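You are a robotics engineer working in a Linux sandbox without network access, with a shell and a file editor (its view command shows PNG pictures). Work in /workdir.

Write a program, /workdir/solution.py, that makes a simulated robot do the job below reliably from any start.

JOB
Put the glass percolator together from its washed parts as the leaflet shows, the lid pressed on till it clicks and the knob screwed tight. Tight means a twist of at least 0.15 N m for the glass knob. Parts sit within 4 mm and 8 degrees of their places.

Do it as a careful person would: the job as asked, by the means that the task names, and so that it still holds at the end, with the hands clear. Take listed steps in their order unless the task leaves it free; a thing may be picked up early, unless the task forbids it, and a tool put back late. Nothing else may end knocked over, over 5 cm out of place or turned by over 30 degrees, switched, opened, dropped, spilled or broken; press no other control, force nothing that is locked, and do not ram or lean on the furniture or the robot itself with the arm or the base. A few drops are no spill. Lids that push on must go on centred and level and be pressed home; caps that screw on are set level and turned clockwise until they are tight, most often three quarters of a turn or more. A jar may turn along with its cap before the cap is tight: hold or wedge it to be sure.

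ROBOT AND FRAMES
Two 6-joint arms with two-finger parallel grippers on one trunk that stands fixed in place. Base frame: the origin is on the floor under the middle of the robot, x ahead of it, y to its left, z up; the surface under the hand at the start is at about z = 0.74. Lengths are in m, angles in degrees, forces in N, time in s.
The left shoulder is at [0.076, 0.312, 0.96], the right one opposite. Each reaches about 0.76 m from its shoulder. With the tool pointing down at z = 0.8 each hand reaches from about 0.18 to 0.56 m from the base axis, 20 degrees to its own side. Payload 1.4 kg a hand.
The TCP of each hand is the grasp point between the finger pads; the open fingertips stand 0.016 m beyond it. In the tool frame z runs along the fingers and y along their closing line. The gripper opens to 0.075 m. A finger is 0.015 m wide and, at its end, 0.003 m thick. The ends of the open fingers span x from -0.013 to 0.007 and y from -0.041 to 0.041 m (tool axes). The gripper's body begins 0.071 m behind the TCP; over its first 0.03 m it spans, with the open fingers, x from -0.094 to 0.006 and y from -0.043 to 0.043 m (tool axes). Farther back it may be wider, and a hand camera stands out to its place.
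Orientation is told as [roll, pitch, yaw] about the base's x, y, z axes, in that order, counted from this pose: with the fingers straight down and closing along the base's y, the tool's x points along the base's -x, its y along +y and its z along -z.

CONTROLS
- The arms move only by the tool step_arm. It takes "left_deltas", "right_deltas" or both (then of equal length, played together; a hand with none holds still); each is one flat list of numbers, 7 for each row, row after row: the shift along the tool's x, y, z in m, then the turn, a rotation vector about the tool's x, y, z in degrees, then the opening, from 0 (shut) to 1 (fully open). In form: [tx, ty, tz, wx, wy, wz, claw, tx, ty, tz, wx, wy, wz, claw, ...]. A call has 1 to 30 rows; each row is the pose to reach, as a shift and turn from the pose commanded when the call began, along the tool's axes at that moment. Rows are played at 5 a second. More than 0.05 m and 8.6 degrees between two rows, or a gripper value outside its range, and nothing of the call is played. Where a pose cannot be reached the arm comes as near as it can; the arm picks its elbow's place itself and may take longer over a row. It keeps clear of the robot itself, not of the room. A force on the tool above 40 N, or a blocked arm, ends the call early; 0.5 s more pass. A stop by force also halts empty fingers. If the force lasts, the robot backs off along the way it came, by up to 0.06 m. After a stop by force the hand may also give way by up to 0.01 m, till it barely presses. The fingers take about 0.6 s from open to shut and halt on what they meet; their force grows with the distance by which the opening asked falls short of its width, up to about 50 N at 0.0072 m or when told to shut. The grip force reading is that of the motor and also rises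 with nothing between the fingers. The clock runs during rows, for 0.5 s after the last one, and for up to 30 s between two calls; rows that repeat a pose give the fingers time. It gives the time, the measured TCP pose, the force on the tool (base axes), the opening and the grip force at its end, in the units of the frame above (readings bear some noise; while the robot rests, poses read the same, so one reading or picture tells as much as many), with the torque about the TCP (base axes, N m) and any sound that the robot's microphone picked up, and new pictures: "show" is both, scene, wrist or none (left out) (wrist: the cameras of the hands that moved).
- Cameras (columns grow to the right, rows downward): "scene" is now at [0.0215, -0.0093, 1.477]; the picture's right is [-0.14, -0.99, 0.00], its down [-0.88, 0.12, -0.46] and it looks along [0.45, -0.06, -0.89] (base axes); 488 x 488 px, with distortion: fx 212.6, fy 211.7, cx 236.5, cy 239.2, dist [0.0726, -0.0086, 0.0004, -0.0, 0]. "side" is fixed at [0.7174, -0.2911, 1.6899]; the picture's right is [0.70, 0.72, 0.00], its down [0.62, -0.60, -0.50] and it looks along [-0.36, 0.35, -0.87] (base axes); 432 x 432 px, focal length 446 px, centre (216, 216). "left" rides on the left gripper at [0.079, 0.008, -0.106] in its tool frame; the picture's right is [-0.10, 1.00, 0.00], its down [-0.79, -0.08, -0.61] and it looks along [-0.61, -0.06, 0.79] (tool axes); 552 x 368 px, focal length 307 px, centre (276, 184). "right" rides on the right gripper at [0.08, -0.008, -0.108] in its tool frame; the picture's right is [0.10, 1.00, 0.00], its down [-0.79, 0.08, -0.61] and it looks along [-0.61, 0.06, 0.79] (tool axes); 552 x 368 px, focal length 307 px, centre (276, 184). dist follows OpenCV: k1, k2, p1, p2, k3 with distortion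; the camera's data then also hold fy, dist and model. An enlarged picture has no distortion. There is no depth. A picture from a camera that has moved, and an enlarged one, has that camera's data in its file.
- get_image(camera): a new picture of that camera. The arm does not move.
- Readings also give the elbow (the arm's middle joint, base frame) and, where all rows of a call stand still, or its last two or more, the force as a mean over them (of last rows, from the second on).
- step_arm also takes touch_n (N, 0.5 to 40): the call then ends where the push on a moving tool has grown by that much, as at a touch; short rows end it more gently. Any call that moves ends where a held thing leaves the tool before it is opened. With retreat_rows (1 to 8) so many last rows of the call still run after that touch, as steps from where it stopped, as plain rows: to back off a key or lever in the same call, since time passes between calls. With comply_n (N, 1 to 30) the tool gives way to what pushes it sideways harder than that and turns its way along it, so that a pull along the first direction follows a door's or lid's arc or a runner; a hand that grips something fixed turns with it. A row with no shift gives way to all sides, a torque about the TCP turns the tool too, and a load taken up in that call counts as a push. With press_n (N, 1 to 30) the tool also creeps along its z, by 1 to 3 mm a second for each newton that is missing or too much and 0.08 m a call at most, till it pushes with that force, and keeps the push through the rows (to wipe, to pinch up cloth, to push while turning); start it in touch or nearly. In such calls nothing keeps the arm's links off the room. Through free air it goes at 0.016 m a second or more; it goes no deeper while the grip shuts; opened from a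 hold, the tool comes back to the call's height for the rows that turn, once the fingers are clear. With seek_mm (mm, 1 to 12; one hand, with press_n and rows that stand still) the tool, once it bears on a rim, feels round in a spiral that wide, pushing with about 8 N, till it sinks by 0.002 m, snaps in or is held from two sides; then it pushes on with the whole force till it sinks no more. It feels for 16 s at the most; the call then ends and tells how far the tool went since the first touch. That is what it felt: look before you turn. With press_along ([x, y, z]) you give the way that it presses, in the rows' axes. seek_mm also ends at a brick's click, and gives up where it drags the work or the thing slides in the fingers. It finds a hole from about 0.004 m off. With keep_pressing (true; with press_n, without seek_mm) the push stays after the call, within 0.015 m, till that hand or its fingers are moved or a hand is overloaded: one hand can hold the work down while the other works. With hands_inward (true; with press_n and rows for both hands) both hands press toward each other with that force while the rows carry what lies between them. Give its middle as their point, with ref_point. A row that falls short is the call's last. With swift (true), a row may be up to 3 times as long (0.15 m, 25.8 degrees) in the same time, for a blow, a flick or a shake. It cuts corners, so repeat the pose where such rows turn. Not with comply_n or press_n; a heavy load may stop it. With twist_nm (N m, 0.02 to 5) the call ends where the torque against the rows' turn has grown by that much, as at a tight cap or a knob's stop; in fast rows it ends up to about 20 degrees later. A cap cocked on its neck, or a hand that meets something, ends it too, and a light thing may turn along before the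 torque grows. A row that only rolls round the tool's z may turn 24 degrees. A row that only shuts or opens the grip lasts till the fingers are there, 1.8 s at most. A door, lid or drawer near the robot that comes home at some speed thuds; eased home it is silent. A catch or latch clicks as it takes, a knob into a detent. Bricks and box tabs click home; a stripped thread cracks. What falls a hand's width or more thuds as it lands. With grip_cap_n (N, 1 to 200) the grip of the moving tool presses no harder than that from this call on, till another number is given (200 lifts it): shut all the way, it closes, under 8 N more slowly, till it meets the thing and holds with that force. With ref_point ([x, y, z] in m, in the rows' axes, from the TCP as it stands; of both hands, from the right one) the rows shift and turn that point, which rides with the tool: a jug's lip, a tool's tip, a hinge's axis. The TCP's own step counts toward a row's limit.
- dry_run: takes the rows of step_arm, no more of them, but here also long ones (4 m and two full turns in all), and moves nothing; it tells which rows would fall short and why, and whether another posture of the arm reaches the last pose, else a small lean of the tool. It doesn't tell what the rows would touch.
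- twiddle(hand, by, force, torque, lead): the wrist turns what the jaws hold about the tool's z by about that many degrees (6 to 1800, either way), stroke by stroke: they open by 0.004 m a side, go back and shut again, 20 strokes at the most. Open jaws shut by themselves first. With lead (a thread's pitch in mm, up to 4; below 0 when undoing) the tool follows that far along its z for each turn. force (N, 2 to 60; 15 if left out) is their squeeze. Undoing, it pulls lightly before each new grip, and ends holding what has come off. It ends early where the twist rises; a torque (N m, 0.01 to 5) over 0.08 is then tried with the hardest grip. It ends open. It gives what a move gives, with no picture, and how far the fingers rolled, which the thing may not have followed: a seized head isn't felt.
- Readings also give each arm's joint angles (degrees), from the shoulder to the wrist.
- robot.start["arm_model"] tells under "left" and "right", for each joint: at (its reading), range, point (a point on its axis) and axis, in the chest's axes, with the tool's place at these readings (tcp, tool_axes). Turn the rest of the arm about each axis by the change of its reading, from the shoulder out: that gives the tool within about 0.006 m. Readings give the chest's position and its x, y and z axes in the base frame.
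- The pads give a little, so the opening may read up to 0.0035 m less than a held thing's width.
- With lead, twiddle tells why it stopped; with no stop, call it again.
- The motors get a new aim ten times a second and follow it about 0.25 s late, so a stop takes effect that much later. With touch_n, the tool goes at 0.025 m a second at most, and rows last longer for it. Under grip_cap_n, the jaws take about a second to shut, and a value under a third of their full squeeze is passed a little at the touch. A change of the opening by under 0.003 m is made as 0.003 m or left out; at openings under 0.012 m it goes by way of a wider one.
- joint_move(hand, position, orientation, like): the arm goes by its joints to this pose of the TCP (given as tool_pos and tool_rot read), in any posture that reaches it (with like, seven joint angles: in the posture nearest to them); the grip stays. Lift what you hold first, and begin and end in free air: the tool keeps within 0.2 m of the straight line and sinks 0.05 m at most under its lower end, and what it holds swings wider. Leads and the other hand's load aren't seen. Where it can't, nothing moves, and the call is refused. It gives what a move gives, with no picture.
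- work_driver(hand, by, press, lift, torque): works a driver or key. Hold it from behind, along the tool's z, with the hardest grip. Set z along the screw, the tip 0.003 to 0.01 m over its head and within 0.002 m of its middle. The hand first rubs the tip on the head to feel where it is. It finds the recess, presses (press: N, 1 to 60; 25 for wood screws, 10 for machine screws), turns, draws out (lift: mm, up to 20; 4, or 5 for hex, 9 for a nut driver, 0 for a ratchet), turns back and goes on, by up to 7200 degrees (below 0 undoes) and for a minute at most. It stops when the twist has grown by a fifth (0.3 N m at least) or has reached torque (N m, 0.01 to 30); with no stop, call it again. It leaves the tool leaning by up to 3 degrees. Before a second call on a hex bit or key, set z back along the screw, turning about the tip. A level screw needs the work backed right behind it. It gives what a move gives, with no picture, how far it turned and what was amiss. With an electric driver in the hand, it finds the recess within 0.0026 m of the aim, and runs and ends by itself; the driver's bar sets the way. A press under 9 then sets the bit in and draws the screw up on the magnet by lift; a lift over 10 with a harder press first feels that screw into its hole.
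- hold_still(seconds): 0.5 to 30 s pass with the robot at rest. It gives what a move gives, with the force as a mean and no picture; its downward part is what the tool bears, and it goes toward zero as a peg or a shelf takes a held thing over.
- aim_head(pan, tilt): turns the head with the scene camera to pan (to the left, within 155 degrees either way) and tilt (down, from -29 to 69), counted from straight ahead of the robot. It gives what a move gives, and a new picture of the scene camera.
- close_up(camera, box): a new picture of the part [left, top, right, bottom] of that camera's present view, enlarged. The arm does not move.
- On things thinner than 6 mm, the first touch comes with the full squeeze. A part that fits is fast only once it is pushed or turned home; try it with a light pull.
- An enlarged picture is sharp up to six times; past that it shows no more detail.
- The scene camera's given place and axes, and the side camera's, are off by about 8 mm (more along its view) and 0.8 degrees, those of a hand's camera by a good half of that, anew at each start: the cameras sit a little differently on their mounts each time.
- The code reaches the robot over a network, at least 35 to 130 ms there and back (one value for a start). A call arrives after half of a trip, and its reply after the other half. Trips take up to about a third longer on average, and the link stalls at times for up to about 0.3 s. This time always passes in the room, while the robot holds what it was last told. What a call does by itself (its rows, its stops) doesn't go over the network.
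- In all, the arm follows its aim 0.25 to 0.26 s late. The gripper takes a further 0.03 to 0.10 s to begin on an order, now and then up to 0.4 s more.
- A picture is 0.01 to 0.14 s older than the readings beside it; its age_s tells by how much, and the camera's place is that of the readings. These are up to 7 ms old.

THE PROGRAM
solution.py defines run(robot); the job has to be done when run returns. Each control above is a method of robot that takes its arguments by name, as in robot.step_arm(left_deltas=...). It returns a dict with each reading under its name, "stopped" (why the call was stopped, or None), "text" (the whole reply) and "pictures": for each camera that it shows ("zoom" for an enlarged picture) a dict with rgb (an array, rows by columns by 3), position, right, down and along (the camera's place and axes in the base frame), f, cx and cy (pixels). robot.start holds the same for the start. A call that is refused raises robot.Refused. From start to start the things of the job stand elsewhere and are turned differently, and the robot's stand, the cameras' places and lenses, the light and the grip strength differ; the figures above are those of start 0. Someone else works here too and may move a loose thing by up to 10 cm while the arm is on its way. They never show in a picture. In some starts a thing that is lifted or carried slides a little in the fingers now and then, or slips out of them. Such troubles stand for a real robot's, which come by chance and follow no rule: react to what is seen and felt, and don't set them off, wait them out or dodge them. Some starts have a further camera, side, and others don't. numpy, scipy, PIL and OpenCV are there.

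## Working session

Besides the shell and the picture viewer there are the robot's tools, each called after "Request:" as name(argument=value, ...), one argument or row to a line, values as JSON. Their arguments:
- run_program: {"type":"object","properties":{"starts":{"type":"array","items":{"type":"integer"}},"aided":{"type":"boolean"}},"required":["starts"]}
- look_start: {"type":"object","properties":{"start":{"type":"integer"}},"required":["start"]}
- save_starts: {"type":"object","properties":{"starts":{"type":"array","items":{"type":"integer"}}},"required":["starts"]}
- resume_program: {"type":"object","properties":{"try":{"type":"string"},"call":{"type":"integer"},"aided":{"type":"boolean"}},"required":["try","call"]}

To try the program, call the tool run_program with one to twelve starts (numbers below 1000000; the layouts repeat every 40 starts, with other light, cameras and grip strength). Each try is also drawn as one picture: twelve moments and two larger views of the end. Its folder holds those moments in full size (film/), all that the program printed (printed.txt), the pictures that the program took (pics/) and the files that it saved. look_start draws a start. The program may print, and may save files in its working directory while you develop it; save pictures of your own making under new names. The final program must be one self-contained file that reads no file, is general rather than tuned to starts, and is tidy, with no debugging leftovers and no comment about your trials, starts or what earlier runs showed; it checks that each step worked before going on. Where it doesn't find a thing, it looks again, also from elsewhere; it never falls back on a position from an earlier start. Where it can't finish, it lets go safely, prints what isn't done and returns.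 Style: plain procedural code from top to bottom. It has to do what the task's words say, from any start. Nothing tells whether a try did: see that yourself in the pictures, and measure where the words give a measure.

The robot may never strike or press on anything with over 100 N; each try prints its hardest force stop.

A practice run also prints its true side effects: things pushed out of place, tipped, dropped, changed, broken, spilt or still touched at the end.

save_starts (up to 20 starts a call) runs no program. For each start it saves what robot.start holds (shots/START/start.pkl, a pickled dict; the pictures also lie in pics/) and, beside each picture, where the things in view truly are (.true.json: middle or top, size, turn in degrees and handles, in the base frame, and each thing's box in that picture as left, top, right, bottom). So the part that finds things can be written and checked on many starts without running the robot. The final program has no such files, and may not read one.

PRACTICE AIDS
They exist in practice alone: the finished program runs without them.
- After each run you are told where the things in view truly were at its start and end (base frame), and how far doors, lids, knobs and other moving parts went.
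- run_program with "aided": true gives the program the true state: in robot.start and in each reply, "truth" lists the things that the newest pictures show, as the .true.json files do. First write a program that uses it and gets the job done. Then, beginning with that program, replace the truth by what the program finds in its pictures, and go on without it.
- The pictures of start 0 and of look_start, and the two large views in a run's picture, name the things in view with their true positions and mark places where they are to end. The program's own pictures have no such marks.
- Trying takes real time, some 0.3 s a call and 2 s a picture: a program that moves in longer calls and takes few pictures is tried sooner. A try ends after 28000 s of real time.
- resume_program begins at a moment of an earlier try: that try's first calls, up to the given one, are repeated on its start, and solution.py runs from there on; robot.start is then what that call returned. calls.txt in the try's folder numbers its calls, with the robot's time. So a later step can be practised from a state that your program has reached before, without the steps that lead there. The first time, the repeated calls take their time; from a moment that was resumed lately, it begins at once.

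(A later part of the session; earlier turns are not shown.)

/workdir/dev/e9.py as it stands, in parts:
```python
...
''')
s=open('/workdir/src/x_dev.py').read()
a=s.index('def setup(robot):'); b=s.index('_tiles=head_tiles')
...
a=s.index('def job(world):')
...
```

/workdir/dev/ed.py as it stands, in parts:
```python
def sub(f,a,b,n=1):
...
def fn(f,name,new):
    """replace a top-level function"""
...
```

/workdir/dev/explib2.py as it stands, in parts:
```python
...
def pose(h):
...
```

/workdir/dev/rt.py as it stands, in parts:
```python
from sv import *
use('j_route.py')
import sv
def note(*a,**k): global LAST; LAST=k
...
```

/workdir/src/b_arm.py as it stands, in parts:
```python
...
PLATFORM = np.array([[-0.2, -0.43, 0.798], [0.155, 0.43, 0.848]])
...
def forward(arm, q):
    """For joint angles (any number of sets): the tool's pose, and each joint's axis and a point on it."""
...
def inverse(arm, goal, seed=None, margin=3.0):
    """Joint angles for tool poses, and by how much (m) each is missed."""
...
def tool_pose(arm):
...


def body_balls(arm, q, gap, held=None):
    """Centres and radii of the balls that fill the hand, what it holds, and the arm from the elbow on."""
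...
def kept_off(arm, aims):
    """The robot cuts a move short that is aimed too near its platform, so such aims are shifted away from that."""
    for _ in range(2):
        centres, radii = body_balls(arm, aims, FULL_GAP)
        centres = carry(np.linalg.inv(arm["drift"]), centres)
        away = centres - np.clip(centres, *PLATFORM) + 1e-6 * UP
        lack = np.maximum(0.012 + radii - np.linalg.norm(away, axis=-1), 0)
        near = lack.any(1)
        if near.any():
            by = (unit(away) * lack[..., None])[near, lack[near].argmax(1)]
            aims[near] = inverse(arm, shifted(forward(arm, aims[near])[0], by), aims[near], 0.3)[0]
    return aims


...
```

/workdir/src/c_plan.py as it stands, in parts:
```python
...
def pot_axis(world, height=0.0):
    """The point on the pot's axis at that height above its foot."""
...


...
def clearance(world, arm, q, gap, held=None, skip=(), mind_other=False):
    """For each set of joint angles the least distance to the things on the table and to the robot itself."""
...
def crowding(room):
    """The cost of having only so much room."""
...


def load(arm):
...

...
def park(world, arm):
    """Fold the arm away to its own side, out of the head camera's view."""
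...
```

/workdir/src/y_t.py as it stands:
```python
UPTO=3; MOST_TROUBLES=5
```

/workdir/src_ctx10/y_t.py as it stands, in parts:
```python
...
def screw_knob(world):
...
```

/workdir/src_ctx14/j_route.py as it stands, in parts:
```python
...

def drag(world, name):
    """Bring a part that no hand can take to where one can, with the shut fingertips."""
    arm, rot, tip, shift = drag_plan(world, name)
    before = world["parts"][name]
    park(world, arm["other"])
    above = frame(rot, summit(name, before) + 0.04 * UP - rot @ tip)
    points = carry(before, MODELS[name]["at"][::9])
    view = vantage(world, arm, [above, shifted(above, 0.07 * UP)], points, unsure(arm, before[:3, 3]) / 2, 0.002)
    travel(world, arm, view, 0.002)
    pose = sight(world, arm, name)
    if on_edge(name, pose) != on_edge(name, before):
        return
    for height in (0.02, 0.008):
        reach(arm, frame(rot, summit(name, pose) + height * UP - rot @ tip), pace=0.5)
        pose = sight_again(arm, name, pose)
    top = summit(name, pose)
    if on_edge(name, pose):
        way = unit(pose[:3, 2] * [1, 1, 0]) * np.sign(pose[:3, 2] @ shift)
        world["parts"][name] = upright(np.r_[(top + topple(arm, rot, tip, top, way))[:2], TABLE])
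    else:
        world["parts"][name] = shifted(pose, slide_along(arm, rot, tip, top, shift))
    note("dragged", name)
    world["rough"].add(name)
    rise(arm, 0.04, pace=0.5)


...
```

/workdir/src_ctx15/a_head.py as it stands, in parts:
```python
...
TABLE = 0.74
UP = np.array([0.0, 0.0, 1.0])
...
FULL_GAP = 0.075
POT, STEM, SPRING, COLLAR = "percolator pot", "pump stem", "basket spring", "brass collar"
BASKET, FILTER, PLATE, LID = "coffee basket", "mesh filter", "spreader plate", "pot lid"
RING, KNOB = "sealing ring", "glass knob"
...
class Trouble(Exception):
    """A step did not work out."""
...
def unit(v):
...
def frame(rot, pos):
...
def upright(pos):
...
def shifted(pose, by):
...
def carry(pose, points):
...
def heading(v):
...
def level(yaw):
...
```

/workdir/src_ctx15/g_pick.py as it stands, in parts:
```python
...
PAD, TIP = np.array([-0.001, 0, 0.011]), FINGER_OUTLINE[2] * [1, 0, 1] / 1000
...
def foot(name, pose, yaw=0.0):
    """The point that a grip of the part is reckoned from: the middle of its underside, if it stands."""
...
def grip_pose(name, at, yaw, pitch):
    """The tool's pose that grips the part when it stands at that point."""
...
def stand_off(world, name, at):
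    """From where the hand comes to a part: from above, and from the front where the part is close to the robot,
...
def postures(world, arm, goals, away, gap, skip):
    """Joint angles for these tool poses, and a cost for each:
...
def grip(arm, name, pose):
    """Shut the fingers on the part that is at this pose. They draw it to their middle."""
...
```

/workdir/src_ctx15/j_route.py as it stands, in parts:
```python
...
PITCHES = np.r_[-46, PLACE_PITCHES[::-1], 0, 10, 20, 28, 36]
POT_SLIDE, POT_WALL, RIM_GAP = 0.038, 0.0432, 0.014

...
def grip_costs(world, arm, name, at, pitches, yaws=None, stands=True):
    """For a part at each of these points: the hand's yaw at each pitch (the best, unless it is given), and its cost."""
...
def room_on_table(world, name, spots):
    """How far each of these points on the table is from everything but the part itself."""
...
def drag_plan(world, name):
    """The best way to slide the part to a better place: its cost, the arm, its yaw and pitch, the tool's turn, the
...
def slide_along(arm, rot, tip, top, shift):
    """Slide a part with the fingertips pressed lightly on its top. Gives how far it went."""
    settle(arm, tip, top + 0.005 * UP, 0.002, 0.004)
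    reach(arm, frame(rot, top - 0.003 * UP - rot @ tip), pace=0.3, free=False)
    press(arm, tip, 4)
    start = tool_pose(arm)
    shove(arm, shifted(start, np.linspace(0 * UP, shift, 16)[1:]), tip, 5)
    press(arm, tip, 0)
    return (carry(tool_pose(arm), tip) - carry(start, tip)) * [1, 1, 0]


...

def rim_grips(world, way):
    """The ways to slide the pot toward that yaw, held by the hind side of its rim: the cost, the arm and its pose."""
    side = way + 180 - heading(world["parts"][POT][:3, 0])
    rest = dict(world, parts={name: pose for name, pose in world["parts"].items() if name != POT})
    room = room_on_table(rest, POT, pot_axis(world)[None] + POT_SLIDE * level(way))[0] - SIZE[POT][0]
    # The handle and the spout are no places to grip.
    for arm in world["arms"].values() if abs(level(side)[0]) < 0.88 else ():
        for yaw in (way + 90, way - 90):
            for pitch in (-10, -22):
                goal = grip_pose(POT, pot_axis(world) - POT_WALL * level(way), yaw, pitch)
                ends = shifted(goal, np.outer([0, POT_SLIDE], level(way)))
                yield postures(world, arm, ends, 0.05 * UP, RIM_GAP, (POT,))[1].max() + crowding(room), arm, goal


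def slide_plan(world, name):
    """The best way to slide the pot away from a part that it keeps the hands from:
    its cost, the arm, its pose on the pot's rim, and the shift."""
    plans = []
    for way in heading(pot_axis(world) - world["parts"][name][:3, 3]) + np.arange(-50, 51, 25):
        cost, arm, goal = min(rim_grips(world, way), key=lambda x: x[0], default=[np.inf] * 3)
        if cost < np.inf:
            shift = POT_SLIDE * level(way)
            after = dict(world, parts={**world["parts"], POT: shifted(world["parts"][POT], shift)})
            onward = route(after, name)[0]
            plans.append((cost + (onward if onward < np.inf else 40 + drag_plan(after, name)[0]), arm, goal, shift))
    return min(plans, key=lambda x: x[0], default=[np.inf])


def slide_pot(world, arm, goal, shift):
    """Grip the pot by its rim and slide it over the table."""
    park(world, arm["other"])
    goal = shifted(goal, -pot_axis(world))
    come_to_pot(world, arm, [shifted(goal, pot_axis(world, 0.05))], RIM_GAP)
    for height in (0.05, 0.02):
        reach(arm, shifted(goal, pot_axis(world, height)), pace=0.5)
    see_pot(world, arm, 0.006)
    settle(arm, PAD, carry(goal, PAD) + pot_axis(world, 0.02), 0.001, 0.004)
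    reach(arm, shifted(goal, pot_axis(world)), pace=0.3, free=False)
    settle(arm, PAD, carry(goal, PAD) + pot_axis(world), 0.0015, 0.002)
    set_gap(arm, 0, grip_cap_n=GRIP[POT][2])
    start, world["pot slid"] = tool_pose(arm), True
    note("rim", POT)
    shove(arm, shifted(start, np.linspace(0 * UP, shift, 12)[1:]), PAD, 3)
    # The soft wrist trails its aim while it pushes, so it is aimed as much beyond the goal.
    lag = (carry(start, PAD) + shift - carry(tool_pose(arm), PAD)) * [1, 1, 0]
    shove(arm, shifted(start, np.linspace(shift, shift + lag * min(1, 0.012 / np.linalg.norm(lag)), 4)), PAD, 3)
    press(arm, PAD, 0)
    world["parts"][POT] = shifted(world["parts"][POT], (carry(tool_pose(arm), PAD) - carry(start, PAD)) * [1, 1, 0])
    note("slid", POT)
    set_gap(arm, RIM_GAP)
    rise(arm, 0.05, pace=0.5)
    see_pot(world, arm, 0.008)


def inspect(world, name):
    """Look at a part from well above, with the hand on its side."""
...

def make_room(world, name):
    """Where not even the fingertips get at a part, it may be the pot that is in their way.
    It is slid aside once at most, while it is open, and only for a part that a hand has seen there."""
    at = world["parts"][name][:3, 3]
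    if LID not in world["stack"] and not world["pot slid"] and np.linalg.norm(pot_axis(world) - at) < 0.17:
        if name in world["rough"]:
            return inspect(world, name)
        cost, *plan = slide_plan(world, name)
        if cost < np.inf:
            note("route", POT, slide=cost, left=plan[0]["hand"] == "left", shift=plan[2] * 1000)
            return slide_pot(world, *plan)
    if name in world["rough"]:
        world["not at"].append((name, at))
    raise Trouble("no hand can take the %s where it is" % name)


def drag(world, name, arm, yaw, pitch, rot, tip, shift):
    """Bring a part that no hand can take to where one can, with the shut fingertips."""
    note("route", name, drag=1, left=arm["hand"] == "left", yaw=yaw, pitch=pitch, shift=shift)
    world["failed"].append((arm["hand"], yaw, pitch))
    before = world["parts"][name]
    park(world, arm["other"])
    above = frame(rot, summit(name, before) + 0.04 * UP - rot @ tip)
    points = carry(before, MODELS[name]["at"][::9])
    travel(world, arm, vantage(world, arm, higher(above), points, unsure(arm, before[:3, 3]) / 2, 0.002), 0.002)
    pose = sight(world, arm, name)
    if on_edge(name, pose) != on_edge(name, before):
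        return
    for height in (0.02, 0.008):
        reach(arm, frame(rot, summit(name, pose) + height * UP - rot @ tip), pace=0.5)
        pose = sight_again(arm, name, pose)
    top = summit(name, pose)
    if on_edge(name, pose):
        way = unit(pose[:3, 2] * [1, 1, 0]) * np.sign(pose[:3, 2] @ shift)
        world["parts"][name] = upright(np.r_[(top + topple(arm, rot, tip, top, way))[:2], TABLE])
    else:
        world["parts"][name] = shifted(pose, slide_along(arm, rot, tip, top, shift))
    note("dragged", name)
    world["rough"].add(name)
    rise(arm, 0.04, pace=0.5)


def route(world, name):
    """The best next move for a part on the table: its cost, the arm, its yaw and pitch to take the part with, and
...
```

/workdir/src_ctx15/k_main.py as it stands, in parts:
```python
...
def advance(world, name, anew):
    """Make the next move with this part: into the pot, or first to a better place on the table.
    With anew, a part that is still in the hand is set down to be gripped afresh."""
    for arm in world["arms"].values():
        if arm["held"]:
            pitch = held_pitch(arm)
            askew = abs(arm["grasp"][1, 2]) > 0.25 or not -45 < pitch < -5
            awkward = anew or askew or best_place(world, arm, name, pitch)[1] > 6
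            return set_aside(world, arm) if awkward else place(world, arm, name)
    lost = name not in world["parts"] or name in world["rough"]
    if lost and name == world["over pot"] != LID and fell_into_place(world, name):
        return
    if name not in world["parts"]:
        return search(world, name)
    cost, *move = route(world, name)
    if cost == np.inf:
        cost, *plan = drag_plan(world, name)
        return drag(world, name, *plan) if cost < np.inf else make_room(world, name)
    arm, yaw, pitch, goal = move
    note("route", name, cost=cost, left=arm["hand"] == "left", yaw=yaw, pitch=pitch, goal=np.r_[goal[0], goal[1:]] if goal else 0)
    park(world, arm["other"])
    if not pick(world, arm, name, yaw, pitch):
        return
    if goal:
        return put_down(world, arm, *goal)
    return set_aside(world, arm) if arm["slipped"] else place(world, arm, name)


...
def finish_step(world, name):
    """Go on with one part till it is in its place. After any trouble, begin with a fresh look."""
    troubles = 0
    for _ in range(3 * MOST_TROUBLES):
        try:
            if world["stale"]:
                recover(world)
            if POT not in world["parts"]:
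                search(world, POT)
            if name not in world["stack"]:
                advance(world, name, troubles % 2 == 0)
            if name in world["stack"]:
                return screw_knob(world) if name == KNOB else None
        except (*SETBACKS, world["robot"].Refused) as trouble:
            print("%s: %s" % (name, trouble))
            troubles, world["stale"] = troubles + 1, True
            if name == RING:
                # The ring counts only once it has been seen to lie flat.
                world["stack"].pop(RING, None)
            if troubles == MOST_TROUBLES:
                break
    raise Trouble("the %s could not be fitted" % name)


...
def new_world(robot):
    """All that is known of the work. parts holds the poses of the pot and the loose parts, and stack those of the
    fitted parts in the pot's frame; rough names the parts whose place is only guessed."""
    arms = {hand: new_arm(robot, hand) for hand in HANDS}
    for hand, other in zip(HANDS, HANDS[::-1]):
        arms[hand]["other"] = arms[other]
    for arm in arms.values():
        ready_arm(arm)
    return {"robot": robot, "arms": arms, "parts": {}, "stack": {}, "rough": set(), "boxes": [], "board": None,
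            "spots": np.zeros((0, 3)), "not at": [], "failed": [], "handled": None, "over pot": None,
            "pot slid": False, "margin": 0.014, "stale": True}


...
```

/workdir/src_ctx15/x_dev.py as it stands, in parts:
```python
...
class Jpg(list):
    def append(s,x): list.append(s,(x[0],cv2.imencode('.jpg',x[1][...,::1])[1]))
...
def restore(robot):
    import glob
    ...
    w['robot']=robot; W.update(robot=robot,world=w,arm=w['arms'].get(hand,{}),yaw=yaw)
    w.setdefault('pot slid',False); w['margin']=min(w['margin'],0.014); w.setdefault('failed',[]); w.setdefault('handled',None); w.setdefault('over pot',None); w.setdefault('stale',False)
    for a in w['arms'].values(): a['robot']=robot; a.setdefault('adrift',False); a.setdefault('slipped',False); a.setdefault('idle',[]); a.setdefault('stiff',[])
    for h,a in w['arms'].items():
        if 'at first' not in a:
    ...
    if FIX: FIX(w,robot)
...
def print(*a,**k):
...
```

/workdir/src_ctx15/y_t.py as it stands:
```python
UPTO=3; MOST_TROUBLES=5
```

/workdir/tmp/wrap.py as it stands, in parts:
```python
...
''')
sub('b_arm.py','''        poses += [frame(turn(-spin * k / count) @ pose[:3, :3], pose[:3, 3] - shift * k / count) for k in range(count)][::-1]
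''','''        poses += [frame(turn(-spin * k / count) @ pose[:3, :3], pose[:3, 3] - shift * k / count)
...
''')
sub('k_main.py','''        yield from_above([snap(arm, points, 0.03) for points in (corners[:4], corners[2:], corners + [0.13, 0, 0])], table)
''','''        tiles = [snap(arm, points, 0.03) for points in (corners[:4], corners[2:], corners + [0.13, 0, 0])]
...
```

```bash
cd /workdir/dev; cat > e.py <<'E'
from ed import *
sub('b_arm.py','''    """The robot cuts a move short that is aimed too near its platform, so such aims are shifted away from that."""
    for _ in range(2):
        centres, radii = body_balls(arm, aims, FULL_GAP)
        centres = carry(np.linalg.inv(arm["drift"]), centres)
        away = centres - np.clip(centres, *PLATFORM) + 1e-6 * UP
        lack = np.maximum(0.012 + radii - np.linalg.norm(away, axis=-1), 0)
        near = lack.any(1)
        if near.any():
            by = (unit(away) * lack[..., None])[near, lack[near].argmax(1)]
            aims[near] = inverse(arm, shifted(forward(arm, aims[near])[0], by), aims[near], 0.3)[0]
    return aims
''','''    """The robot cuts a move short that is aimed too near its platform, so such aims are shifted a little away."""
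    centres, radii = body_balls(arm, aims, FULL_GAP)
    centres = carry(np.linalg.inv(arm["drift"]), centres)
    away = centres - np.clip(centres, *PLATFORM) + 1e-6 * UP
    lack = np.maximum(0.012 + radii - np.linalg.norm(away, axis=-1), 0)
    near = lack.any(1)
    if near.any():
        by = (unit(away) * np.minimum(lack, 0.008)[..., None])[near, lack[near].argmax(1)]
        aims[near] = inverse(arm, shifted(forward(arm, aims[near])[0], by), aims[near], 0.3)[0]
    return aims
''')
sub('j_route.py','POT_SLIDE, POT_WALL, RIM_GAP = 0.038, 0.0432, 0.014','POT_SLIDES, POT_WALL, RIM_GAP = (0.038, 0.07, 0.1), 0.0432, 0.014')
fn('j_route.py','rim_grips','''
def rim_grips(world, shift):
    """The ways to slide the pot by that shift, held by the hind side of its rim: the cost, the arm and its pose."""
    way, handle = heading(shift), world["parts"][POT][:3, 0]
    rest = dict(world, parts={name: pose for name, pose in world["parts"].items() if name != POT})
    passed = pot_axis(world) + np.linspace(0, shift, 6)[1:]
    room = min(room_on_table(rest, POT, passed + x * handle).min() - radius for x, radius in ((0, 0.046), (0.07, 0.02)))
    # The handle and the spout are no places to grip.
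    for arm in world["arms"].values() if abs(level(way) @ handle) < 0.88 and room > 0.01 else ():
        for yaw in (way + 90, way - 90):
            for pitch in (-10, -22):
                goal = grip_pose(POT, pot_axis(world) - POT_WALL * level(way), yaw, pitch)
                ends = shifted(goal, np.outer([0, 1], shift))
                yield postures(world, arm, ends, 0.05 * UP, RIM_GAP, (POT,))[1].max() + crowding(room), arm, goal
''')
fn('j_route.py','slide_plan','''
def slide_plan(world, name):
    """The best way to slide the pot away from a part that it keeps the hands from:
    its cost, the arm, its pose on the pot's rim, and the shift."""
    plans = []
    for way in heading(pot_axis(world) - world["parts"][name][:3, 3]) + np.arange(-75, 76, 25):
        for shift in np.outer(POT_SLIDES, level(way)):
            cost, arm, goal = min(rim_grips(world, shift), key=lambda x: x[0], default=[np.inf] * 3)
            if cost < np.inf:
                after = dict(world, parts={**world["parts"], POT: shifted(world["parts"][POT], shift)})
                plans.append((cost + 20 * np.linalg.norm(shift) + route(after, name)[0], arm, goal, shift))
                DBG(way, shift, cost, plans[-1][0], route(after, name))
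    return min(plans, key=lambda x: x[0], default=[np.inf])
''')
sub('j_route.py','np.linspace(0 * UP, shift, 12)[1:]), PAD, 3)','np.linspace(0 * UP, shift, int(300 * np.linalg.norm(shift)))[1:]), PAD, 3)')
fn('j_route.py','make_room','''
def make_room(world, name, cost):
    """Slide the pot aside, if that makes a part much easier to take than at this cost. Gives whether a move was made.
    It is slid once at most, while it is open, and only for a part that a hand has seen."""
    near = np.linalg.norm(pot_axis(world) - world["parts"][name][:3, 3]) < 0.17
    if not near or LID in world["stack"] or world["pot slid"]:
        return False
    less, *plan = slide_plan(world, name)
    if less >= cost - 2:
        return False
    if name in world["rough"]:
        inspect(world, name)
    else:
        note("route", POT, slide=less, left=plan[0]["hand"] == "left", shift=plan[2] * 1000)
        slide_pot(world, *plan)
    return True
''')
sub('k_main.py','''    if cost == np.inf:
        cost, *plan = drag_plan(world, name)
        return drag(world, name, *plan) if cost < np.inf else make_room(world, name)
''','''    if cost > 9 and make_room(world, name, cost):
        return
    if cost == np.inf:
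        return drag(world, name)
''')
sub('j_route.py','''def drag(world, name, arm, yaw, pitch, rot, tip, shift):
    """Bring a part that no hand can take to where one can, with the shut fingertips."""
''','''def drag(world, name):
    """Bring a part that no hand can take to where one can, with the shut fingertips."""
    before, (cost, *plan) = world["parts"][name], drag_plan(world, name)
    if cost == np.inf:
        world["not at"] += [(name, before[:3, 3])] * (name in world["rough"])
        raise Trouble("no hand can take the %s where it is" % name)
    arm, yaw, pitch, rot, tip, shift = plan
''')
sub('j_route.py','''    before = world["parts"][name]
    park(world, arm["other"])
    above = frame(rot, summit''','''    park(world, arm["other"])
    above = frame(rot, summit''')
E
python3 e.py; cat > t17.py <<'E'
from t5 import *
import rt,sv
def DBG(way,shift,cost,tot,r): print('    ',round(way),(1000*shift[:2]).round(),'%.1f %.1f'%(cost,tot),r[0]<np.inf and ('%.1f'%r[0],r[1]['hand'],r[2],r[3]))
slide_plan.__globals__['DBG']=DBG
for run,st in (('074_start32',104),('080_start192',None)):
  f=sorted(glob.glob('/workdir/runs/%s/state_*.pkl'%run),key=lambda f:int(re.findall(r'state_(\d+)',f)[0]))[2]
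  w=pickle.load(open(f,'rb'))[0]; w['margin']=0.014; w['pot slid']=False
  print(run,pot_axis(w)*1000,[(1000*(carry(a['drift'],np.array([0.19,-0.02,0.82]))-[0.19,-0.02,0.82])).round(0) for a in w['arms'].values()])
  for at in ([0.185,-0.021],):
    w['parts'][COLLAR]=upright(np.r_[at,TABLE]); t=time.time()
    print(' ',at,route(w,COLLAR)[0]); p=slide_plan(w,COLLAR); print(p[0],end=' ')
    print('%.0fs'%(time.time()-t),flush=True)
E
python3 t17.py
```

```text
074_start32 [315.65 -45.05 743.46] [array([11., -4., -2.]), array([ 1.,  0., -6.])]
  [0.185, -0.021] inf
     -35 [ 31. -22.] 0.1 8.8 ('7.9', 'right', np.float64(0.0), np.float64(10.0))
     -10 [37. -7.] 0.3 9.0 ('7.9', 'right', np.float64(0.0), np.float64(10.0))
     -10 [ 69. -13.] 1.6 10.7 ('7.7', 'right', np.float64(0.0), np.float64(10.0))
     15 [37. 10.] 0.2 8.9 ('7.9', 'right', np.float64(0.0), np.float64(10.0))
     40 [29. 24.] 0.1 13.1 ('12.2', 'right', np.float64(0.0), np.float64(0.0))
     40 [54. 45.] 0.1 12.8 ('11.3', 'right', np.float64(0.0), np.float64(10.0))
     65 [16. 34.] 2.3 15.2 ('12.2', 'right', np.float64(0.0), np.float64(0.0))
     65 [30. 63.] 2.3 15.6 ('12.0', 'right', np.float64(0.0), np.float64(0.0))
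     65 [43. 90.] 2.3 16.3 ('12.0', 'right', np.float64(0.0), np.float64(0.0))
8.790102666769013 69s
080_start192 [318.28 -47.95 741.68] [array([14., -4., -3.]), array([ 1.,  0., -6.])]
  [0.185, -0.021] inf
     -36 [ 31. -23.] 0.1 8.8 ('7.9', 'right', np.float64(0.0), np.float64(10.0))
     -11 [37. -8.] 0.3 9.0 ('7.9', 'right', np.float64(0.0), np.float64(10.0))
     -11 [ 69. -14.] 0.8 9.9 ('7.7', 'right', np.float64(0.0), np.float64(10.0))
     14 [37.  9.] 0.2 8.9 ('7.9', 'right', np.float64(0.0), np.float64(10.0))
     39 [30. 24.] 0.1 12.6 ('11.7', 'right', np.float64(0.0), np.float64(10.0))
     39 [55. 44.] 0.1 10.1 ('8.6', 'right', np.float64(0.0), np.float64(10.0))
     39 [78. 62.] 1.6 11.4 ('7.8', 'right', np.float64(0.0), np.float64(10.0))
     64 [17. 34.] 3.0 15.9 ('12.2', 'right', np.float64(0.0), np.float64(0.0))
     64 [31. 63.] 3.0 16.4 ('12.0', 'right', np.float64(0.0), np.float64(0.0))
     64 [45. 90.] 3.0 17.0 ('12.0', 'right', np.float64(0.0), np.float64(0.0))
8.753904630165136 80s
```

```bash
cd /workdir/dev; cat > t19.py <<'E'
from t5 import *
for run,st in (('074_start32',104),):
  f=sorted(glob.glob('/workdir/runs/%s/state_*.pkl'%run),key=lambda f:int(re.findall(r'state_(\d+)',f)[0]))[2]
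  w=pickle.load(open(f,'rb'))[0]; w['margin']=0.014; w['pot slid']=False
  at=np.array([[0.185,-0.021,TABLE]]); w['parts'][COLLAR]=upright(at[0]); pot=w['parts'][POT]
  print(PITCHES)
  for sh in ([0,0],[37,-7],[69,-13],[78,62],[0,300]):
    w['parts'][POT]=shifted(pot,np.r_[sh,0]/1000)
    for h,arm in w['arms'].items():
        y,c=grip_costs(w,arm,COLLAR,at,PITCHES); print(sh,h,' '.join('%d:%d:%.1f'%x for x in zip(PITCHES,y[0],c[0]) if x[2]<99),stand_off(w,COLLAR,at))
  for h,arm in w['arms'].items():
   for p in (0,10,20,28,36):
    g=grip_pose(COLLAR,at[0],0.,p)
    for gg in (g,shifted(g,[0.04,0,0.045]),shifted(g,[0.0,0,0.045])):
        q,m=inverse(arm,gg); print(h,p,q.round(),'%.3f'%m,'%.0f'%(1000*clearance(w,arm,q,0.04,None,(COLLAR,))),end=' | ')
    print()
  print(arm['limits'])
E
python3 t19.py
```

```text
[-46. -40. -34. -28. -22. -16. -10.   0.  10.  20.  28.  36.]
[0, 0] left  [[0.   0.   0.04]]
[0, 0] right  [[0.   0.   0.04]]
[37, -7] left  [[0.   0.   0.04]]
[37, -7] right 0:0:8.8 10:0:3.7 [[0.   0.   0.04]]
[69, -13] left 10:0:8.7 [[0.   0.   0.04]]
[69, -13] right 0:0:8.8 10:0:3.7 20:15:8.8 [[0.   0.   0.04]]
[78, 62] left 10:0:8.7 20:0:8.9 28:0:9.0 [[0.   0.   0.04]]
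[78, 62] right 0:0:8.8 10:0:3.7 20:15:9.0 [[0.   0.   0.04]]
[0, 300] left 10:0:6.1 20:0:2.4 28:0:0.6 36:0:0.7 [[0.04 0.   0.04]]
[0, 300] right 0:0:8.8 10:0:3.7 20:0:0.6 28:0:0.4 36:15:0.6 [[0.04 0.   0.04]]
left 0 [ 63.  36. 112.  33.  89.  63.] 0.000 -7 | left 0 [ 58.  33. 103.  44.  89.  58.] 0.000 37 | left 0 [ 63.  30. 109.  42.  89.  63.] 0.000 -3 | 
left 10 [ 59.  41. 106.  39.  81.  59.] 0.000 1 | left 10 [54. 39. 97. 51. 81. 54.] 0.000 37 | left 10 [ 59.  35. 104.  47.  81.  59.] 0.000 -3 | 
left 20 [56. 47. 99. 47. 73. 54.] 0.000 9 | left 20 [51. 46. 89. 59. 74. 49.] 0.000 36 | left 20 [56. 41. 97. 54. 73. 54.] 0.000 -3 | 
left 28 [53. 53. 92. 53. 67. 50.] 0.000 17 | left 28 [49. 52. 81. 67. 69. 45.] 0.000 37 | left 28 [53. 47. 92. 60. 67. 50.] 0.000 -3 | 
left 36 [51. 59. 85. 61. 62. 45.] 0.000 16 | left 36 [47. 59. 74. 75. 64. 41.] 0.000 37 | left 36 [51. 53. 85. 67. 62. 45.] 0.000 -3 | 
right 0 [ 59.  31. 120.  30.  89.  59.] 0.000 -3 | right 0 [ 53.  28. 111.  42.  89.  53.] 0.000 41 | right 0 [ 59.  24. 117.  39.  89.  59.] 0.000 7 | 
right 10 [ 54.  36. 114.  37.  81.  54.] 0.000 6 | right 10 [ 49.  34. 104.  49.  82.  49.] 0.000 47 | right 10 [ 54.  30. 111.  45.  81.  54.] 0.000 7 | 
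right 20 [ 51.  43. 106.  45.  74.  49.] 0.000 17 | right 20 [46. 41. 96. 58. 75. 44.] 0.000 47 | right 20 [ 51.  36. 105.  53.  74.  49.] 0.000 7 | 
right 28 [ 48.  49. 100.  52.  69.  45.] 0.000 24 | right 28 [44. 48. 89. 65. 70. 40.] 0.000 47 | right 28 [48. 42. 99. 59. 69. 45.] 0.000 7 | 
right 36 [47. 55. 93. 60. 64. 40.] 0.000 16 | right 36 [42. 55. 81. 73. 66. 36.] 0.000 47 | right 36 [46. 49. 92. 66. 64. 40.] 0.000 7 | 
[[-148.  -88.    2.  -88.    2. -118.]
 [ 173.  118.  175.   88.  178.  118.]]
```

```bash
cd /workdir/dev; cat > e.py <<'E'
from ed import *
fn('g_pick.py','stand_off','''
def stand_off(world, name, at):
    """From where the hand comes to a part: from above, and from the front where the part is close to the robot,
    as far as the pot leaves room there."""
    front = np.clip(0.26 - at[..., :1], 0, 0.04)
    if POT in world["parts"]:
        room = np.linalg.norm((at + [0.13, 0, 0] - pot_axis(world))[..., :2], axis=-1, keepdims=True) - 0.06
        front = np.clip(room, 0, front)
    return UP * (0.06 if name == STEM else 0.045) + level(0) * front
''')
fn('j_route.py','slide_plan','''
def slide_plan(world, name):
    """The best way to slide the pot away from a part that it keeps the hands from:
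    its cost, the arm, its pose on the pot's rim, and the shift."""
    at, plans = foot(name, world["parts"][name]), []
    for way in heading(pot_axis(world) - at) + np.arange(-75, 76, 15):
        for shift in np.outer(POT_SLIDES, level(way)):
            cost, arm, goal = min(rim_grips(world, shift), key=lambda x: x[0], default=[np.inf] * 3)
            if cost < np.inf:
                after = dict(world, parts={**world["parts"], POT: shifted(world["parts"][POT], shift)})
                take = min(grip_costs(after, each, name, at[None], PITCHES)[1].min() for each in world["arms"].values())
                plans.append((cost + 20 * np.linalg.norm(shift), take, after, arm, goal, shift))
                DBG(way, shift, cost, take)
    best = sorted(plans, key=lambda x: x[0] + x[1])[:3]
    return min(((cost + route(after, name)[0], *plan) for cost, _, after, *plan in best),
               key=lambda x: x[0], default=[np.inf])
''')
E
python3 e.py; cat > t17.py <<'E'
from t5 import *
import rt,sv
def DBG(way,shift,cost,tot): print('    ',round(way),(1000*shift[:2]).round(),'%.1f %.1f'%(cost,tot))
slide_plan.__globals__['DBG']=DBG
for run,st in (('074_start32',104),('080_start192',None)):
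  f=sorted(glob.glob('/workdir/runs/%s/state_*.pkl'%run),key=lambda f:int(re.findall(r'state_(\d+)',f)[0]))[2]
  w=pickle.load(open(f,'rb'))[0]; w['margin']=0.014; w['pot slid']=False
  print(run,pot_axis(w)*1000,[(1000*(carry(a['drift'],np.array([0.19,-0.02,0.82]))-[0.19,-0.02,0.82])).round(0) for a in w['arms'].values()])
  for at in ([0.185,-0.021],):
    w['parts'][COLLAR]=upright(np.r_[at,TABLE]); t=time.time()
    print(' ',at,route(w,COLLAR)[0]); p=slide_plan(w,COLLAR); print(p[0],end=' ')
    after=dict(w,parts={**w['parts'],POT:shifted(w['parts'][POT],p[3])}); d=route(after,COLLAR); print(p[1]['hand'],p[3]*1000,d[0],d[0]<np.inf and (d[1]['hand'],d[2],d[3]),end=' ')
    print('%.0fs'%(time.time()-t),flush=True)
E
python3 t17.py
```

```text
074_start32 [315.65 -45.05 743.46] [array([11., -4., -2.]), array([ 1.,  0., -6.])]
  [0.185, -0.021] inf
     -40 [ 29. -25.] 0.1 3.9
     -25 [ 34. -16.] 0.2 3.7
     -10 [37. -7.] 0.3 3.7
     -10 [ 69. -13.] 1.6 1.9
     5 [38.  3.] 0.3 3.7
     20 [36. 13.] 0.2 4.6
     35 [31. 22.] 0.0 8.7
     35 [58. 40.] 0.2 4.4
     50 [25. 29.] 0.4 8.8
     50 [45. 53.] 0.4 8.7
     50 [65. 76.] 0.4 2.2
     65 [16. 34.] 2.3 8.8
     65 [30. 63.] 2.3 8.7
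     65 [43. 90.] 2.3 3.4
8.88299219007339 right [ 34.32 -16.32  -0.  ] 7.939868162606589 ('right', np.float64(0.0), np.float64(10.0)) 22s
080_start192 [318.28 -47.95 741.68] [array([14., -4., -3.]), array([ 1.,  0., -6.])]
  [0.185, -0.021] inf
     -41 [ 28. -25.] 0.0 3.7
     -26 [ 34. -17.] 0.2 3.7
     -11 [37. -8.] 0.3 3.7
     -11 [ 69. -14.] 0.8 1.9
     4 [38.  2.] 0.3 3.7
     19 [36. 12.] 0.2 3.7
     19 [66. 22.] 1.6 3.7
     34 [32. 21.] 0.0 5.9
     34 [58. 39.] 0.1 3.7
     49 [25. 28.] 0.6 8.8
     49 [46. 52.] 0.6 8.8
     49 [66. 75.] 0.6 2.8
     64 [17. 34.] 3.0 8.8
     64 [31. 63.] 3.0 8.8
     64 [45. 90.] 3.0 5.2
8.712526615265586 right [ 28.49 -25.15  -0.  ] 7.911493745854959 ('right', np.float64(0.0), np.float64(10.0)) 22s
```

```bash
cd /workdir/dev; cat > e.py <<'E'
from ed import *
fn('j_route.py','rim_grips','''
def rim_grip(world, shift):
    """The best way to slide the pot by that shift, held by the hind side of its rim: the cost, the arm and its pose."""
    way, handle, grips = heading(shift), world["parts"][POT][:3, 0], []
    rest = dict(world, parts={name: pose for name, pose in world["parts"].items() if name != POT})
    passed = pot_axis(world) + np.linspace(0, shift, 6)[1:]
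    room = min(room_on_table(rest, POT, passed + x * handle).min() - radius for x, radius in ((0, 0.046), (0.07, 0.02)))
    # The handle and the spout are no places to grip.
    for arm in world["arms"].values() if abs(level(way) @ handle) < 0.88 and room > 0.008 else ():
        for yaw in (way + 90, way - 90):
            for pitch in (-10, -22):
                goal = grip_pose(POT, pot_axis(world) - POT_WALL * level(way), yaw, pitch)
                cost = postures(world, arm, shifted(goal, np.outer([0, 1], shift)), 0.05 * UP, RIM_GAP, (POT,))[1]
                grips.append((cost.max() + crowding(room), arm, goal))
    return min(grips, key=lambda x: x[0], default=[np.inf] * 3)
''')
fn('j_route.py','slide_plan','''
def slide_plan(world, name):
    """The best way to slide the pot away from a part that it keeps the hands from: the cost of the part's next move
    after that, the arm, its pose on the pot's rim, and the shift."""
    at, plans = foot(name, world["parts"][name]), []
    for way in heading(pot_axis(world) - at) + np.arange(-75, 76, 15):
        for shift in np.outer(POT_SLIDES, level(way)):
            cost, arm, goal = rim_grip(world, shift)
            if cost < np.inf:
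                after = dict(world, parts={**world["parts"], POT: shifted(world["parts"][POT], shift)})
                take = min(grip_costs(after, each, name, at[None], PITCHES)[1].min() for each in world["arms"].values())
                plans.append((cost + 10 * np.linalg.norm(shift) + 3 * take, after, arm, goal, shift))
    cost, after, *plan = min(plans, key=lambda x: x[0], default=[np.inf] * 5)
    return route(after, name)[0] if cost < np.inf else cost, *plan
''')
sub('j_route.py','''    start, world["pot slid"] = tool_pose(arm), True
''','''    start = tool_pose(arm)
''')
fn('j_route.py','make_room','''
def make_room(world, name, cost):
    """Slide the open pot aside, if that makes a part much easier to take than at this cost.
    First a hand has to have seen the part there. Gives whether a move was made."""
    home = pot_axis(world) if world["pot home"] is None else world["pot home"]
    near = np.linalg.norm(home - world["parts"][name][:3, 3]) < 0.17
    if not near or name in (LID, RING, KNOB) or np.linalg.norm(home - pot_axis(world)) > 0.03:
        return False
    less, *plan = slide_plan(world, name)
    if less >= cost - 2:
        return False
    if name in world["rough"]:
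        inspect(world, name)
    else:
        note("route", POT, slide=less, left=plan[0]["hand"] == "left", shift=plan[2] * 1000)
        world["pot home"] = home
        slide_pot(world, *plan)
    return True


def slide_back(world):
    """If the pot has been slid aside, bring it back."""
    if world["pot home"] is not None:
        shift = (world["pot home"] - pot_axis(world)) * [1, 1, 0]
        cost, *plan = rim_grip(world, shift)
        if cost < np.inf and np.linalg.norm(shift) > 0.025:
            slide_pot(world, *plan, shift)
        world["pot home"] = None
''')
sub('k_main.py','return screw_knob(world) if name == KNOB else None','return screw_knob(world) if name == KNOB else slide_back(world)')
sub('k_main.py','"pot slid": False','"pot home": None')
sub('x_dev.py',"w.setdefault('pot slid',False)","w.setdefault('pot home',None)")
E
python3 e.py; cat > t17.py <<'E'
from t5 import *
import rt,sv
for run,st in (('074_start32',104),('080_start192',None),('080_start72',None),('080_start112',None)):
  f=sorted(glob.glob('/workdir/runs/%s/state_*.pkl'%run),key=lambda f:int(re.findall(r'state_(\d+)',f)[0]))[2]
  w=pickle.load(open(f,'rb'))[0]; w['margin']=0.014; w['pot home']=None
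  print(run,pot_axis(w)*1000,[(1000*(carry(a['drift'],np.array([0.19,-0.02,0.82]))-[0.19,-0.02,0.82])).round(0) for a in w['arms'].values()])
  for at in ([0.185,-0.021],):
    w['parts'][COLLAR]=upright(np.r_[at,TABLE]); t=time.time()
    print(' ',at,route(w,COLLAR)[0]); p=slide_plan(w,COLLAR); print(p[0],end=' ')
    after=dict(w,parts={**w['parts'],POT:shifted(w['parts'][POT],p[3])}); d=route(after,COLLAR); print(p[1]['hand'],p[3]*1000,d[0],d[0]<np.inf and (d[1]['hand'],d[2],d[3]),end=' ')
    print('back',rim_grip(after,-p[3])[0],'%.0fs'%(time.time()-t),flush=True)
E
python3 t17.py; cd ..; echo "UPTO=4; MOST_TROUBLES=6" > src/y_t.py; dev/b.sh x_dev.py y_t.py
```

```text
074_start32 [315.65 -45.05 743.46] [array([11., -4., -2.]), array([ 1.,  0., -6.])]
  [0.185, -0.021] inf
8.026236381216123 left [64.85 76.12  0.  ] 8.026236381216123 ('left', np.float64(-15.0), np.float64(28.0)) back 0.264532471508667 16s
080_start192 [318.28 -47.95 741.68] [array([14., -4., -3.]), array([ 1.,  0., -6.])]
  [0.185, -0.021] inf
6.751275330013009 right [ 68.61 -13.87  -0.  ] 6.751275330013009 ('right', np.float64(15.0), np.float64(20.0)) back 0.4532861578462961 16s
080_start72 [310.92 -57.85 739.94] [array([  7., -11.,  -5.]), array([ 1.,  0., -6.])]
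  [0.185, -0.021] inf
6.277926036964588 left [72.31 69.07  0.  ] 6.277926036964588 ('left', np.float64(0.0), np.float64(20.0)) back 0.16679532849353468 17s
080_start112 [319.45 -60.74 743.26] [array([ 16., -16.,  -3.]), array([ 1.,  0., -6.])]
  [0.185, -0.021] inf
6.647467396540817 right [ 67.13 -19.84  -0.  ] 6.647467396540817 ('right', np.float64(15.0), np.float64(20.0)) back 0.4282000501324401 16s
```

Request:
run_program(
  starts=[72,192,232,272,112,152],
  aided=true,
)

```text
start 72: the program ran to its end; ended at 524 s after 322 calls; force stops 0; side effects: none; picture: runs/083_start72/film.png
truly, at the start (base frame, m): percolator pot middle [0.318, -0.036, 0.806], turned 91.0 degrees; pump stem middle [0.404, 0.142, 0.811], turned -138.0 degrees; basket spring middle [0.385, 0.317, 0.749], turned -78.0 degrees; brass collar middle [0.185, -0.02, 0.744], turned 16.0 degrees; coffee basket middle [0.473, -0.031, 0.758], turned -11.0 degrees; mesh filter middle [0.44, -0.142, 0.75], turned 137.0 degrees; spreader plate middle [0.45, 0.315, 0.748], turned -82.0 degrees; sealing ring middle [0.241, 0.261, 0.762], turned -124.0 degrees; pot lid middle [0.29, -0.277, 0.756], turned -125.0 degrees; glass knob middle [0.635, -0.191, 0.754], turned -36.0 degrees; draining board middle [0.269, 0.302, 0.75], turned -124.0 degrees; leaflet middle [0.687, 0.083, 0.873], turned -106.0 degrees
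truly, at the end (base frame, m): percolator pot middle [0.312, -0.036, 0.806], turned 90.0 degrees; pump stem middle [0.311, -0.048, 0.815], turned 168.0 degrees; basket spring middle [0.311, -0.049, 0.811], turned -148.0 degrees; brass collar middle [0.311, -0.048, 0.824], turned 47.0 degrees; coffee basket middle [0.311, -0.049, 0.847], turned -21.0 degrees; mesh filter middle [0.44, -0.142, 0.75], turned 137.0 degrees; spreader plate middle [0.45, 0.315, 0.748], turned -82.0 degrees; sealing ring middle [0.241, 0.261, 0.762], turned -124.0 degrees; pot lid middle [0.29, -0.277, 0.756], turned -125.0 degrees; glass knob middle [0.635, -0.191, 0.754], turned -36.0 degrees; draining board middle [0.269, 0.302, 0.75], turned -124.0 degrees
brass collar: the brass collar is not where it was
brass collar: the brass collar is not where it was
giving up: upto
not done: mesh filter, spreader plate, pot lid, sealing ring, glass knob
END 423s [('stem', 4, 0), ('spring', 62, 0), ('collar', 80, 0), ('basket', 89, 0), ('filter', 0, 0), ('plate', 0, 0), ('lid', 0, 0), ('ring', 20, 0), ('knob', 0, 0)]

start 192: the program ran to its end; ended at 484 s after 296 calls; force stops 0; side effects: none; picture: runs/083_start192/film.png
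truly, at the start (base frame, m): percolator pot middle [0.318, -0.036, 0.806], turned 91.0 degrees; pump stem middle [0.404, 0.142, 0.811], turned -138.0 degrees; basket spring middle [0.385, 0.317, 0.749], turned -78.0 degrees; brass collar middle [0.185, -0.02, 0.744], turned 16.0 degrees; coffee basket middle [0.473, -0.032, 0.758], turned -11.0 degrees; mesh filter middle [0.439, -0.142, 0.75], turned 137.0 degrees; spreader plate middle [0.45, 0.315, 0.748], turned -82.0 degrees; sealing ring middle [0.241, 0.261, 0.762], turned -124.0 degrees; pot lid middle [0.29, -0.277, 0.756], turned -125.0 degrees; glass knob middle [0.635, -0.191, 0.754], turned -37.0 degrees; draining board middle [0.269, 0.302, 0.75], turned -124.0 degrees
truly, at the end (base frame, m): percolator pot middle [0.314, -0.036, 0.806], turned 91.0 degrees; pump stem middle [0.314, -0.049, 0.815], turned 176.0 degrees; basket spring middle [0.313, -0.049, 0.811], turned -158.0 degrees; brass collar middle [0.313, -0.048, 0.824], turned 96.0 degrees; coffee basket middle [0.313, -0.049, 0.847], turned -16.0 degrees; mesh filter middle [0.439, -0.142, 0.75], turned 137.0 degrees; spreader plate middle [0.45, 0.315, 0.748], turned -82.0 degrees; sealing ring middle [0.241, 0.261, 0.762], turned -124.0 degrees; pot lid middle [0.29, -0.277, 0.756], turned -125.0 degrees; glass knob middle [0.635, -0.191, 0.754], turned -37.0 degrees; draining board middle [0.269, 0.302, 0.75], turned -124.0 degrees
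giving up: upto
not done: mesh filter, spreader plate, pot lid, sealing ring, glass knob
END 392s [('stem', 4, 0), ('spring', 62, 0), ('collar', 80, 0), ('basket', 89, 0), ('filter', 0, 0), ('plate', 0, 0), ('lid', 0, 0), ('ring', 20, 0), ('knob', 0, 0)]

start 232: the program ran to its end; ended at 465 s after 295 calls; force stops 0; side effects: none; picture: runs/083_start232/film.png
truly, at the start (base frame, m): percolator pot middle [0.318, -0.036, 0.806], turned 91.0 degrees; pump stem middle [0.404, 0.142, 0.811], turned -138.0 degrees; basket spring middle [0.385, 0.317, 0.749], turned -78.0 degrees; brass collar middle [0.185, -0.02, 0.744], turned 16.0 degrees; coffee basket middle [0.473, -0.032, 0.758], turned -11.0 degrees; mesh filter middle [0.439, -0.142, 0.75], turned 137.0 degrees; spreader plate middle [0.45, 0.315, 0.748], turned -82.0 degrees; sealing ring middle [0.241, 0.261, 0.762], turned -124.0 degrees; pot lid middle [0.29, -0.277, 0.756], turned -125.0 degrees; glass knob middle [0.635, -0.191, 0.754], turned -37.0 degrees; draining board middle [0.269, 0.302, 0.75], turned -124.0 degrees; leaflet middle [0.687, 0.083, 0.873], turned -106.0 degrees
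truly, at the end (base frame, m): percolator pot middle [0.317, -0.037, 0.806], turned 92.0 degrees; pump stem middle [0.316, -0.049, 0.815], turned -177.0 degrees; basket spring middle [0.316, -0.05, 0.811], turned -161.0 degrees; brass collar middle [0.316, -0.049, 0.824], turned 78.0 degrees; coffee basket middle [0.316, -0.049, 0.847], turned -15.0 degrees; mesh filter middle [0.439, -0.142, 0.75], turned 137.0 degrees; spreader plate middle [0.45, 0.315, 0.748], turned -82.0 degrees; sealing ring middle [0.241, 0.261, 0.762], turned -124.0 degrees; pot lid middle [0.29, -0.277, 0.756], turned -125.0 degrees; glass knob middle [0.635, -0.191, 0.754], turned -37.0 degrees; draining board middle [0.269, 0.302, 0.75], turned -124.0 degrees
giving up: upto
not done: mesh filter, spreader plate, pot lid, sealing ring, glass knob
END 371s [('stem', 4, 0), ('spring', 62, 0), ('collar', 80, 0), ('basket', 89, 0), ('filter', 0, 0), ('plate', 0, 0), ('lid', 0, 0), ('ring', 20, 0), ('knob', 0, 0)]

start 272: the program ran to its end; ended at 515 s after 285 calls; force stops 0; side effects: none; picture: runs/083_start272/film.png
truly, at the start (base frame, m): percolator pot middle [0.318, -0.036, 0.806], turned 91.0 degrees; pump stem middle [0.404, 0.142, 0.811], turned -138.0 degrees; basket spring middle [0.385, 0.317, 0.749], turned -78.0 degrees; coffee basket middle [0.473, -0.032, 0.758], turned -11.0 degrees; mesh filter middle [0.439, -0.142, 0.75], turned 137.0 degrees; spreader plate middle [0.45, 0.315, 0.748], turned -82.0 degrees; sealing ring middle [0.241, 0.261, 0.762], turned -124.0 degrees; pot lid middle [0.29, -0.277, 0.756], turned -125.0 degrees; glass knob middle [0.635, -0.191, 0.754], turned -37.0 degrees; draining board middle [0.269,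 0.302, 0.75], turned -124.0 degrees
truly, at the end (base frame, m): percolator pot middle [0.315, -0.038, 0.806], turned 91.0 degrees; pump stem middle [0.314, -0.05, 0.815], turned -176.0 degrees; basket spring middle [0.313, -0.051, 0.811], turned -160.0 degrees; coffee basket middle [0.314, -0.05, 0.847], turned -18.0 degrees; mesh filter middle [0.439, -0.142, 0.75], turned 137.0 degrees; spreader plate middle [0.45, 0.315, 0.748], turned -82.0 degrees; sealing ring middle [0.241, 0.261, 0.762], turned -124.0 degrees; pot lid middle [0.29, -0.277, 0.756], turned -125.0 degrees; glass knob middle [0.635, -0.191, 0.754], turned -37.0 degrees; draining board middle [0.269, 0.302, 0.75], turned -124.0 degrees
giving up: upto
not done: mesh filter, spreader plate, pot lid, sealing ring, glass knob
END 385s [('stem', 4, 0), ('spring', 62, 0), ('collar', 80, 0), ('basket', 89, 0), ('filter', 0, 0), ('plate', 0, 0), ('lid', 0, 0), ('ring', 20, 0), ('knob', 0, 0)]

start 112: the program ran to its end; ended at 509 s after 305 calls; force stops 0; side effects: none; picture: runs/083_start112/film.png
truly, at the start (base frame, m): percolator pot middle [0.318, -0.036, 0.806], turned 91.0 degrees; pump stem middle [0.404, 0.142, 0.811], turned -138.0 degrees; basket spring middle [0.385, 0.317, 0.749], turned -78.0 degrees; brass collar middle [0.185, -0.02, 0.744], turned 16.0 degrees; coffee basket middle [0.473, -0.032, 0.758], turned -11.0 degrees; mesh filter middle [0.439, -0.142, 0.75], turned 137.0 degrees; spreader plate middle [0.45, 0.315, 0.748], turned -82.0 degrees; sealing ring middle [0.241, 0.261, 0.762], turned -124.0 degrees; pot lid middle [0.29, -0.277, 0.756], turned -125.0 degrees; glass knob middle [0.635, -0.191, 0.754], turned -37.0 degrees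; draining board middle [0.269, 0.302, 0.75], turned -124.0 degrees; leaflet middle [0.687, 0.083, 0.873], turned -106.0 degrees
truly, at the end (base frame, m): percolator pot middle [0.313, -0.037, 0.806], turned 88.0 degrees; pump stem middle [0.311, -0.049, 0.815], turned 179.0 degrees; brass collar middle [0.311, -0.049, 0.824], turned 56.0 degrees; coffee basket middle [0.311, -0.048, 0.847], turned -21.0 degrees; mesh filter middle [0.439, -0.142, 0.75], turned 137.0 degrees; spreader plate middle [0.45, 0.315, 0.748], turned -82.0 degrees; sealing ring middle [0.241, 0.261, 0.762], turned -124.0 degrees; pot lid middle [0.29, -0.277, 0.756], turned -125.0 degrees; glass knob middle [0.635, -0.191, 0.754], turned -37.0 degrees; draining board middle [0.269, 0.302, 0.75], turned -124.0 degrees
giving up: upto
not done: mesh filter, spreader plate, pot lid, sealing ring, glass knob
END 393s [('stem', 4, 0), ('spring', 62, 0), ('collar', 80, 0), ('basket', 89, 0), ('filter', 0, 0), ('plate', 0, 0), ('lid', 0, 0), ('ring', 20, 0), ('knob', 0, 0)]

start 152: the program ran to its end; ended at 481 s after 303 calls; force stops 0; side effects: none; picture: runs/083_start152/film.png
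truly, at the start (base frame, m): percolator pot middle [0.318, -0.036, 0.806], turned 91.0 degrees; pump stem middle [0.404, 0.142, 0.811], turned -138.0 degrees; basket spring middle [0.385, 0.317, 0.749], turned -78.0 degrees; brass collar middle [0.185, -0.02, 0.744], turned 16.0 degrees; coffee basket middle [0.473, -0.032, 0.758], turned -11.0 degrees; mesh filter middle [0.439, -0.142, 0.75], turned 137.0 degrees; spreader plate middle [0.45, 0.315, 0.748], turned -82.0 degrees; sealing ring middle [0.241, 0.261, 0.762], turned -124.0 degrees; pot lid middle [0.29, -0.277, 0.756], turned -125.0 degrees; glass knob middle [0.635, -0.191, 0.754], turned -37.0 degrees; draining board middle [0.269, 0.302, 0.75], turned -124.0 degrees; leaflet middle [0.687, 0.083, 0.873], turned -106.0 degrees
truly, at the end (base frame, m): percolator pot middle [0.32, -0.035, 0.806], turned 89.0 degrees; pump stem middle [0.319, -0.047, 0.815], turned 165.0 degrees; basket spring middle [0.318, -0.046, 0.811], turned -162.0 degrees; brass collar middle [0.318, -0.046, 0.824], turned -68.0 degrees; coffee basket middle [0.318, -0.046, 0.847], turned -50.0 degrees; mesh filter middle [0.439, -0.142, 0.75], turned 137.0 degrees; spreader plate middle [0.45, 0.315, 0.748], turned -82.0 degrees; sealing ring middle [0.241, 0.261, 0.762], turned -124.0 degrees; pot lid middle [0.29, -0.277, 0.756], turned -125.0 degrees; glass knob middle [0.635, -0.191, 0.754], turned -37.0 degrees; draining board middle [0.269, 0.302, 0.75], turned -124.0 degrees
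coffee basket: the coffee basket is not where it was
giving up: upto
not done: mesh filter, spreader plate, pot lid, sealing ring, glass knob
END 398s [('stem', 4, 0), ('spring', 62, 0), ('collar', 80, 0), ('basket', 89, 0), ('filter', 0, 0), ('plate', 0, 0), ('lid', 0, 0), ('ring', 20, 0), ('knob', 0, 0)]
```

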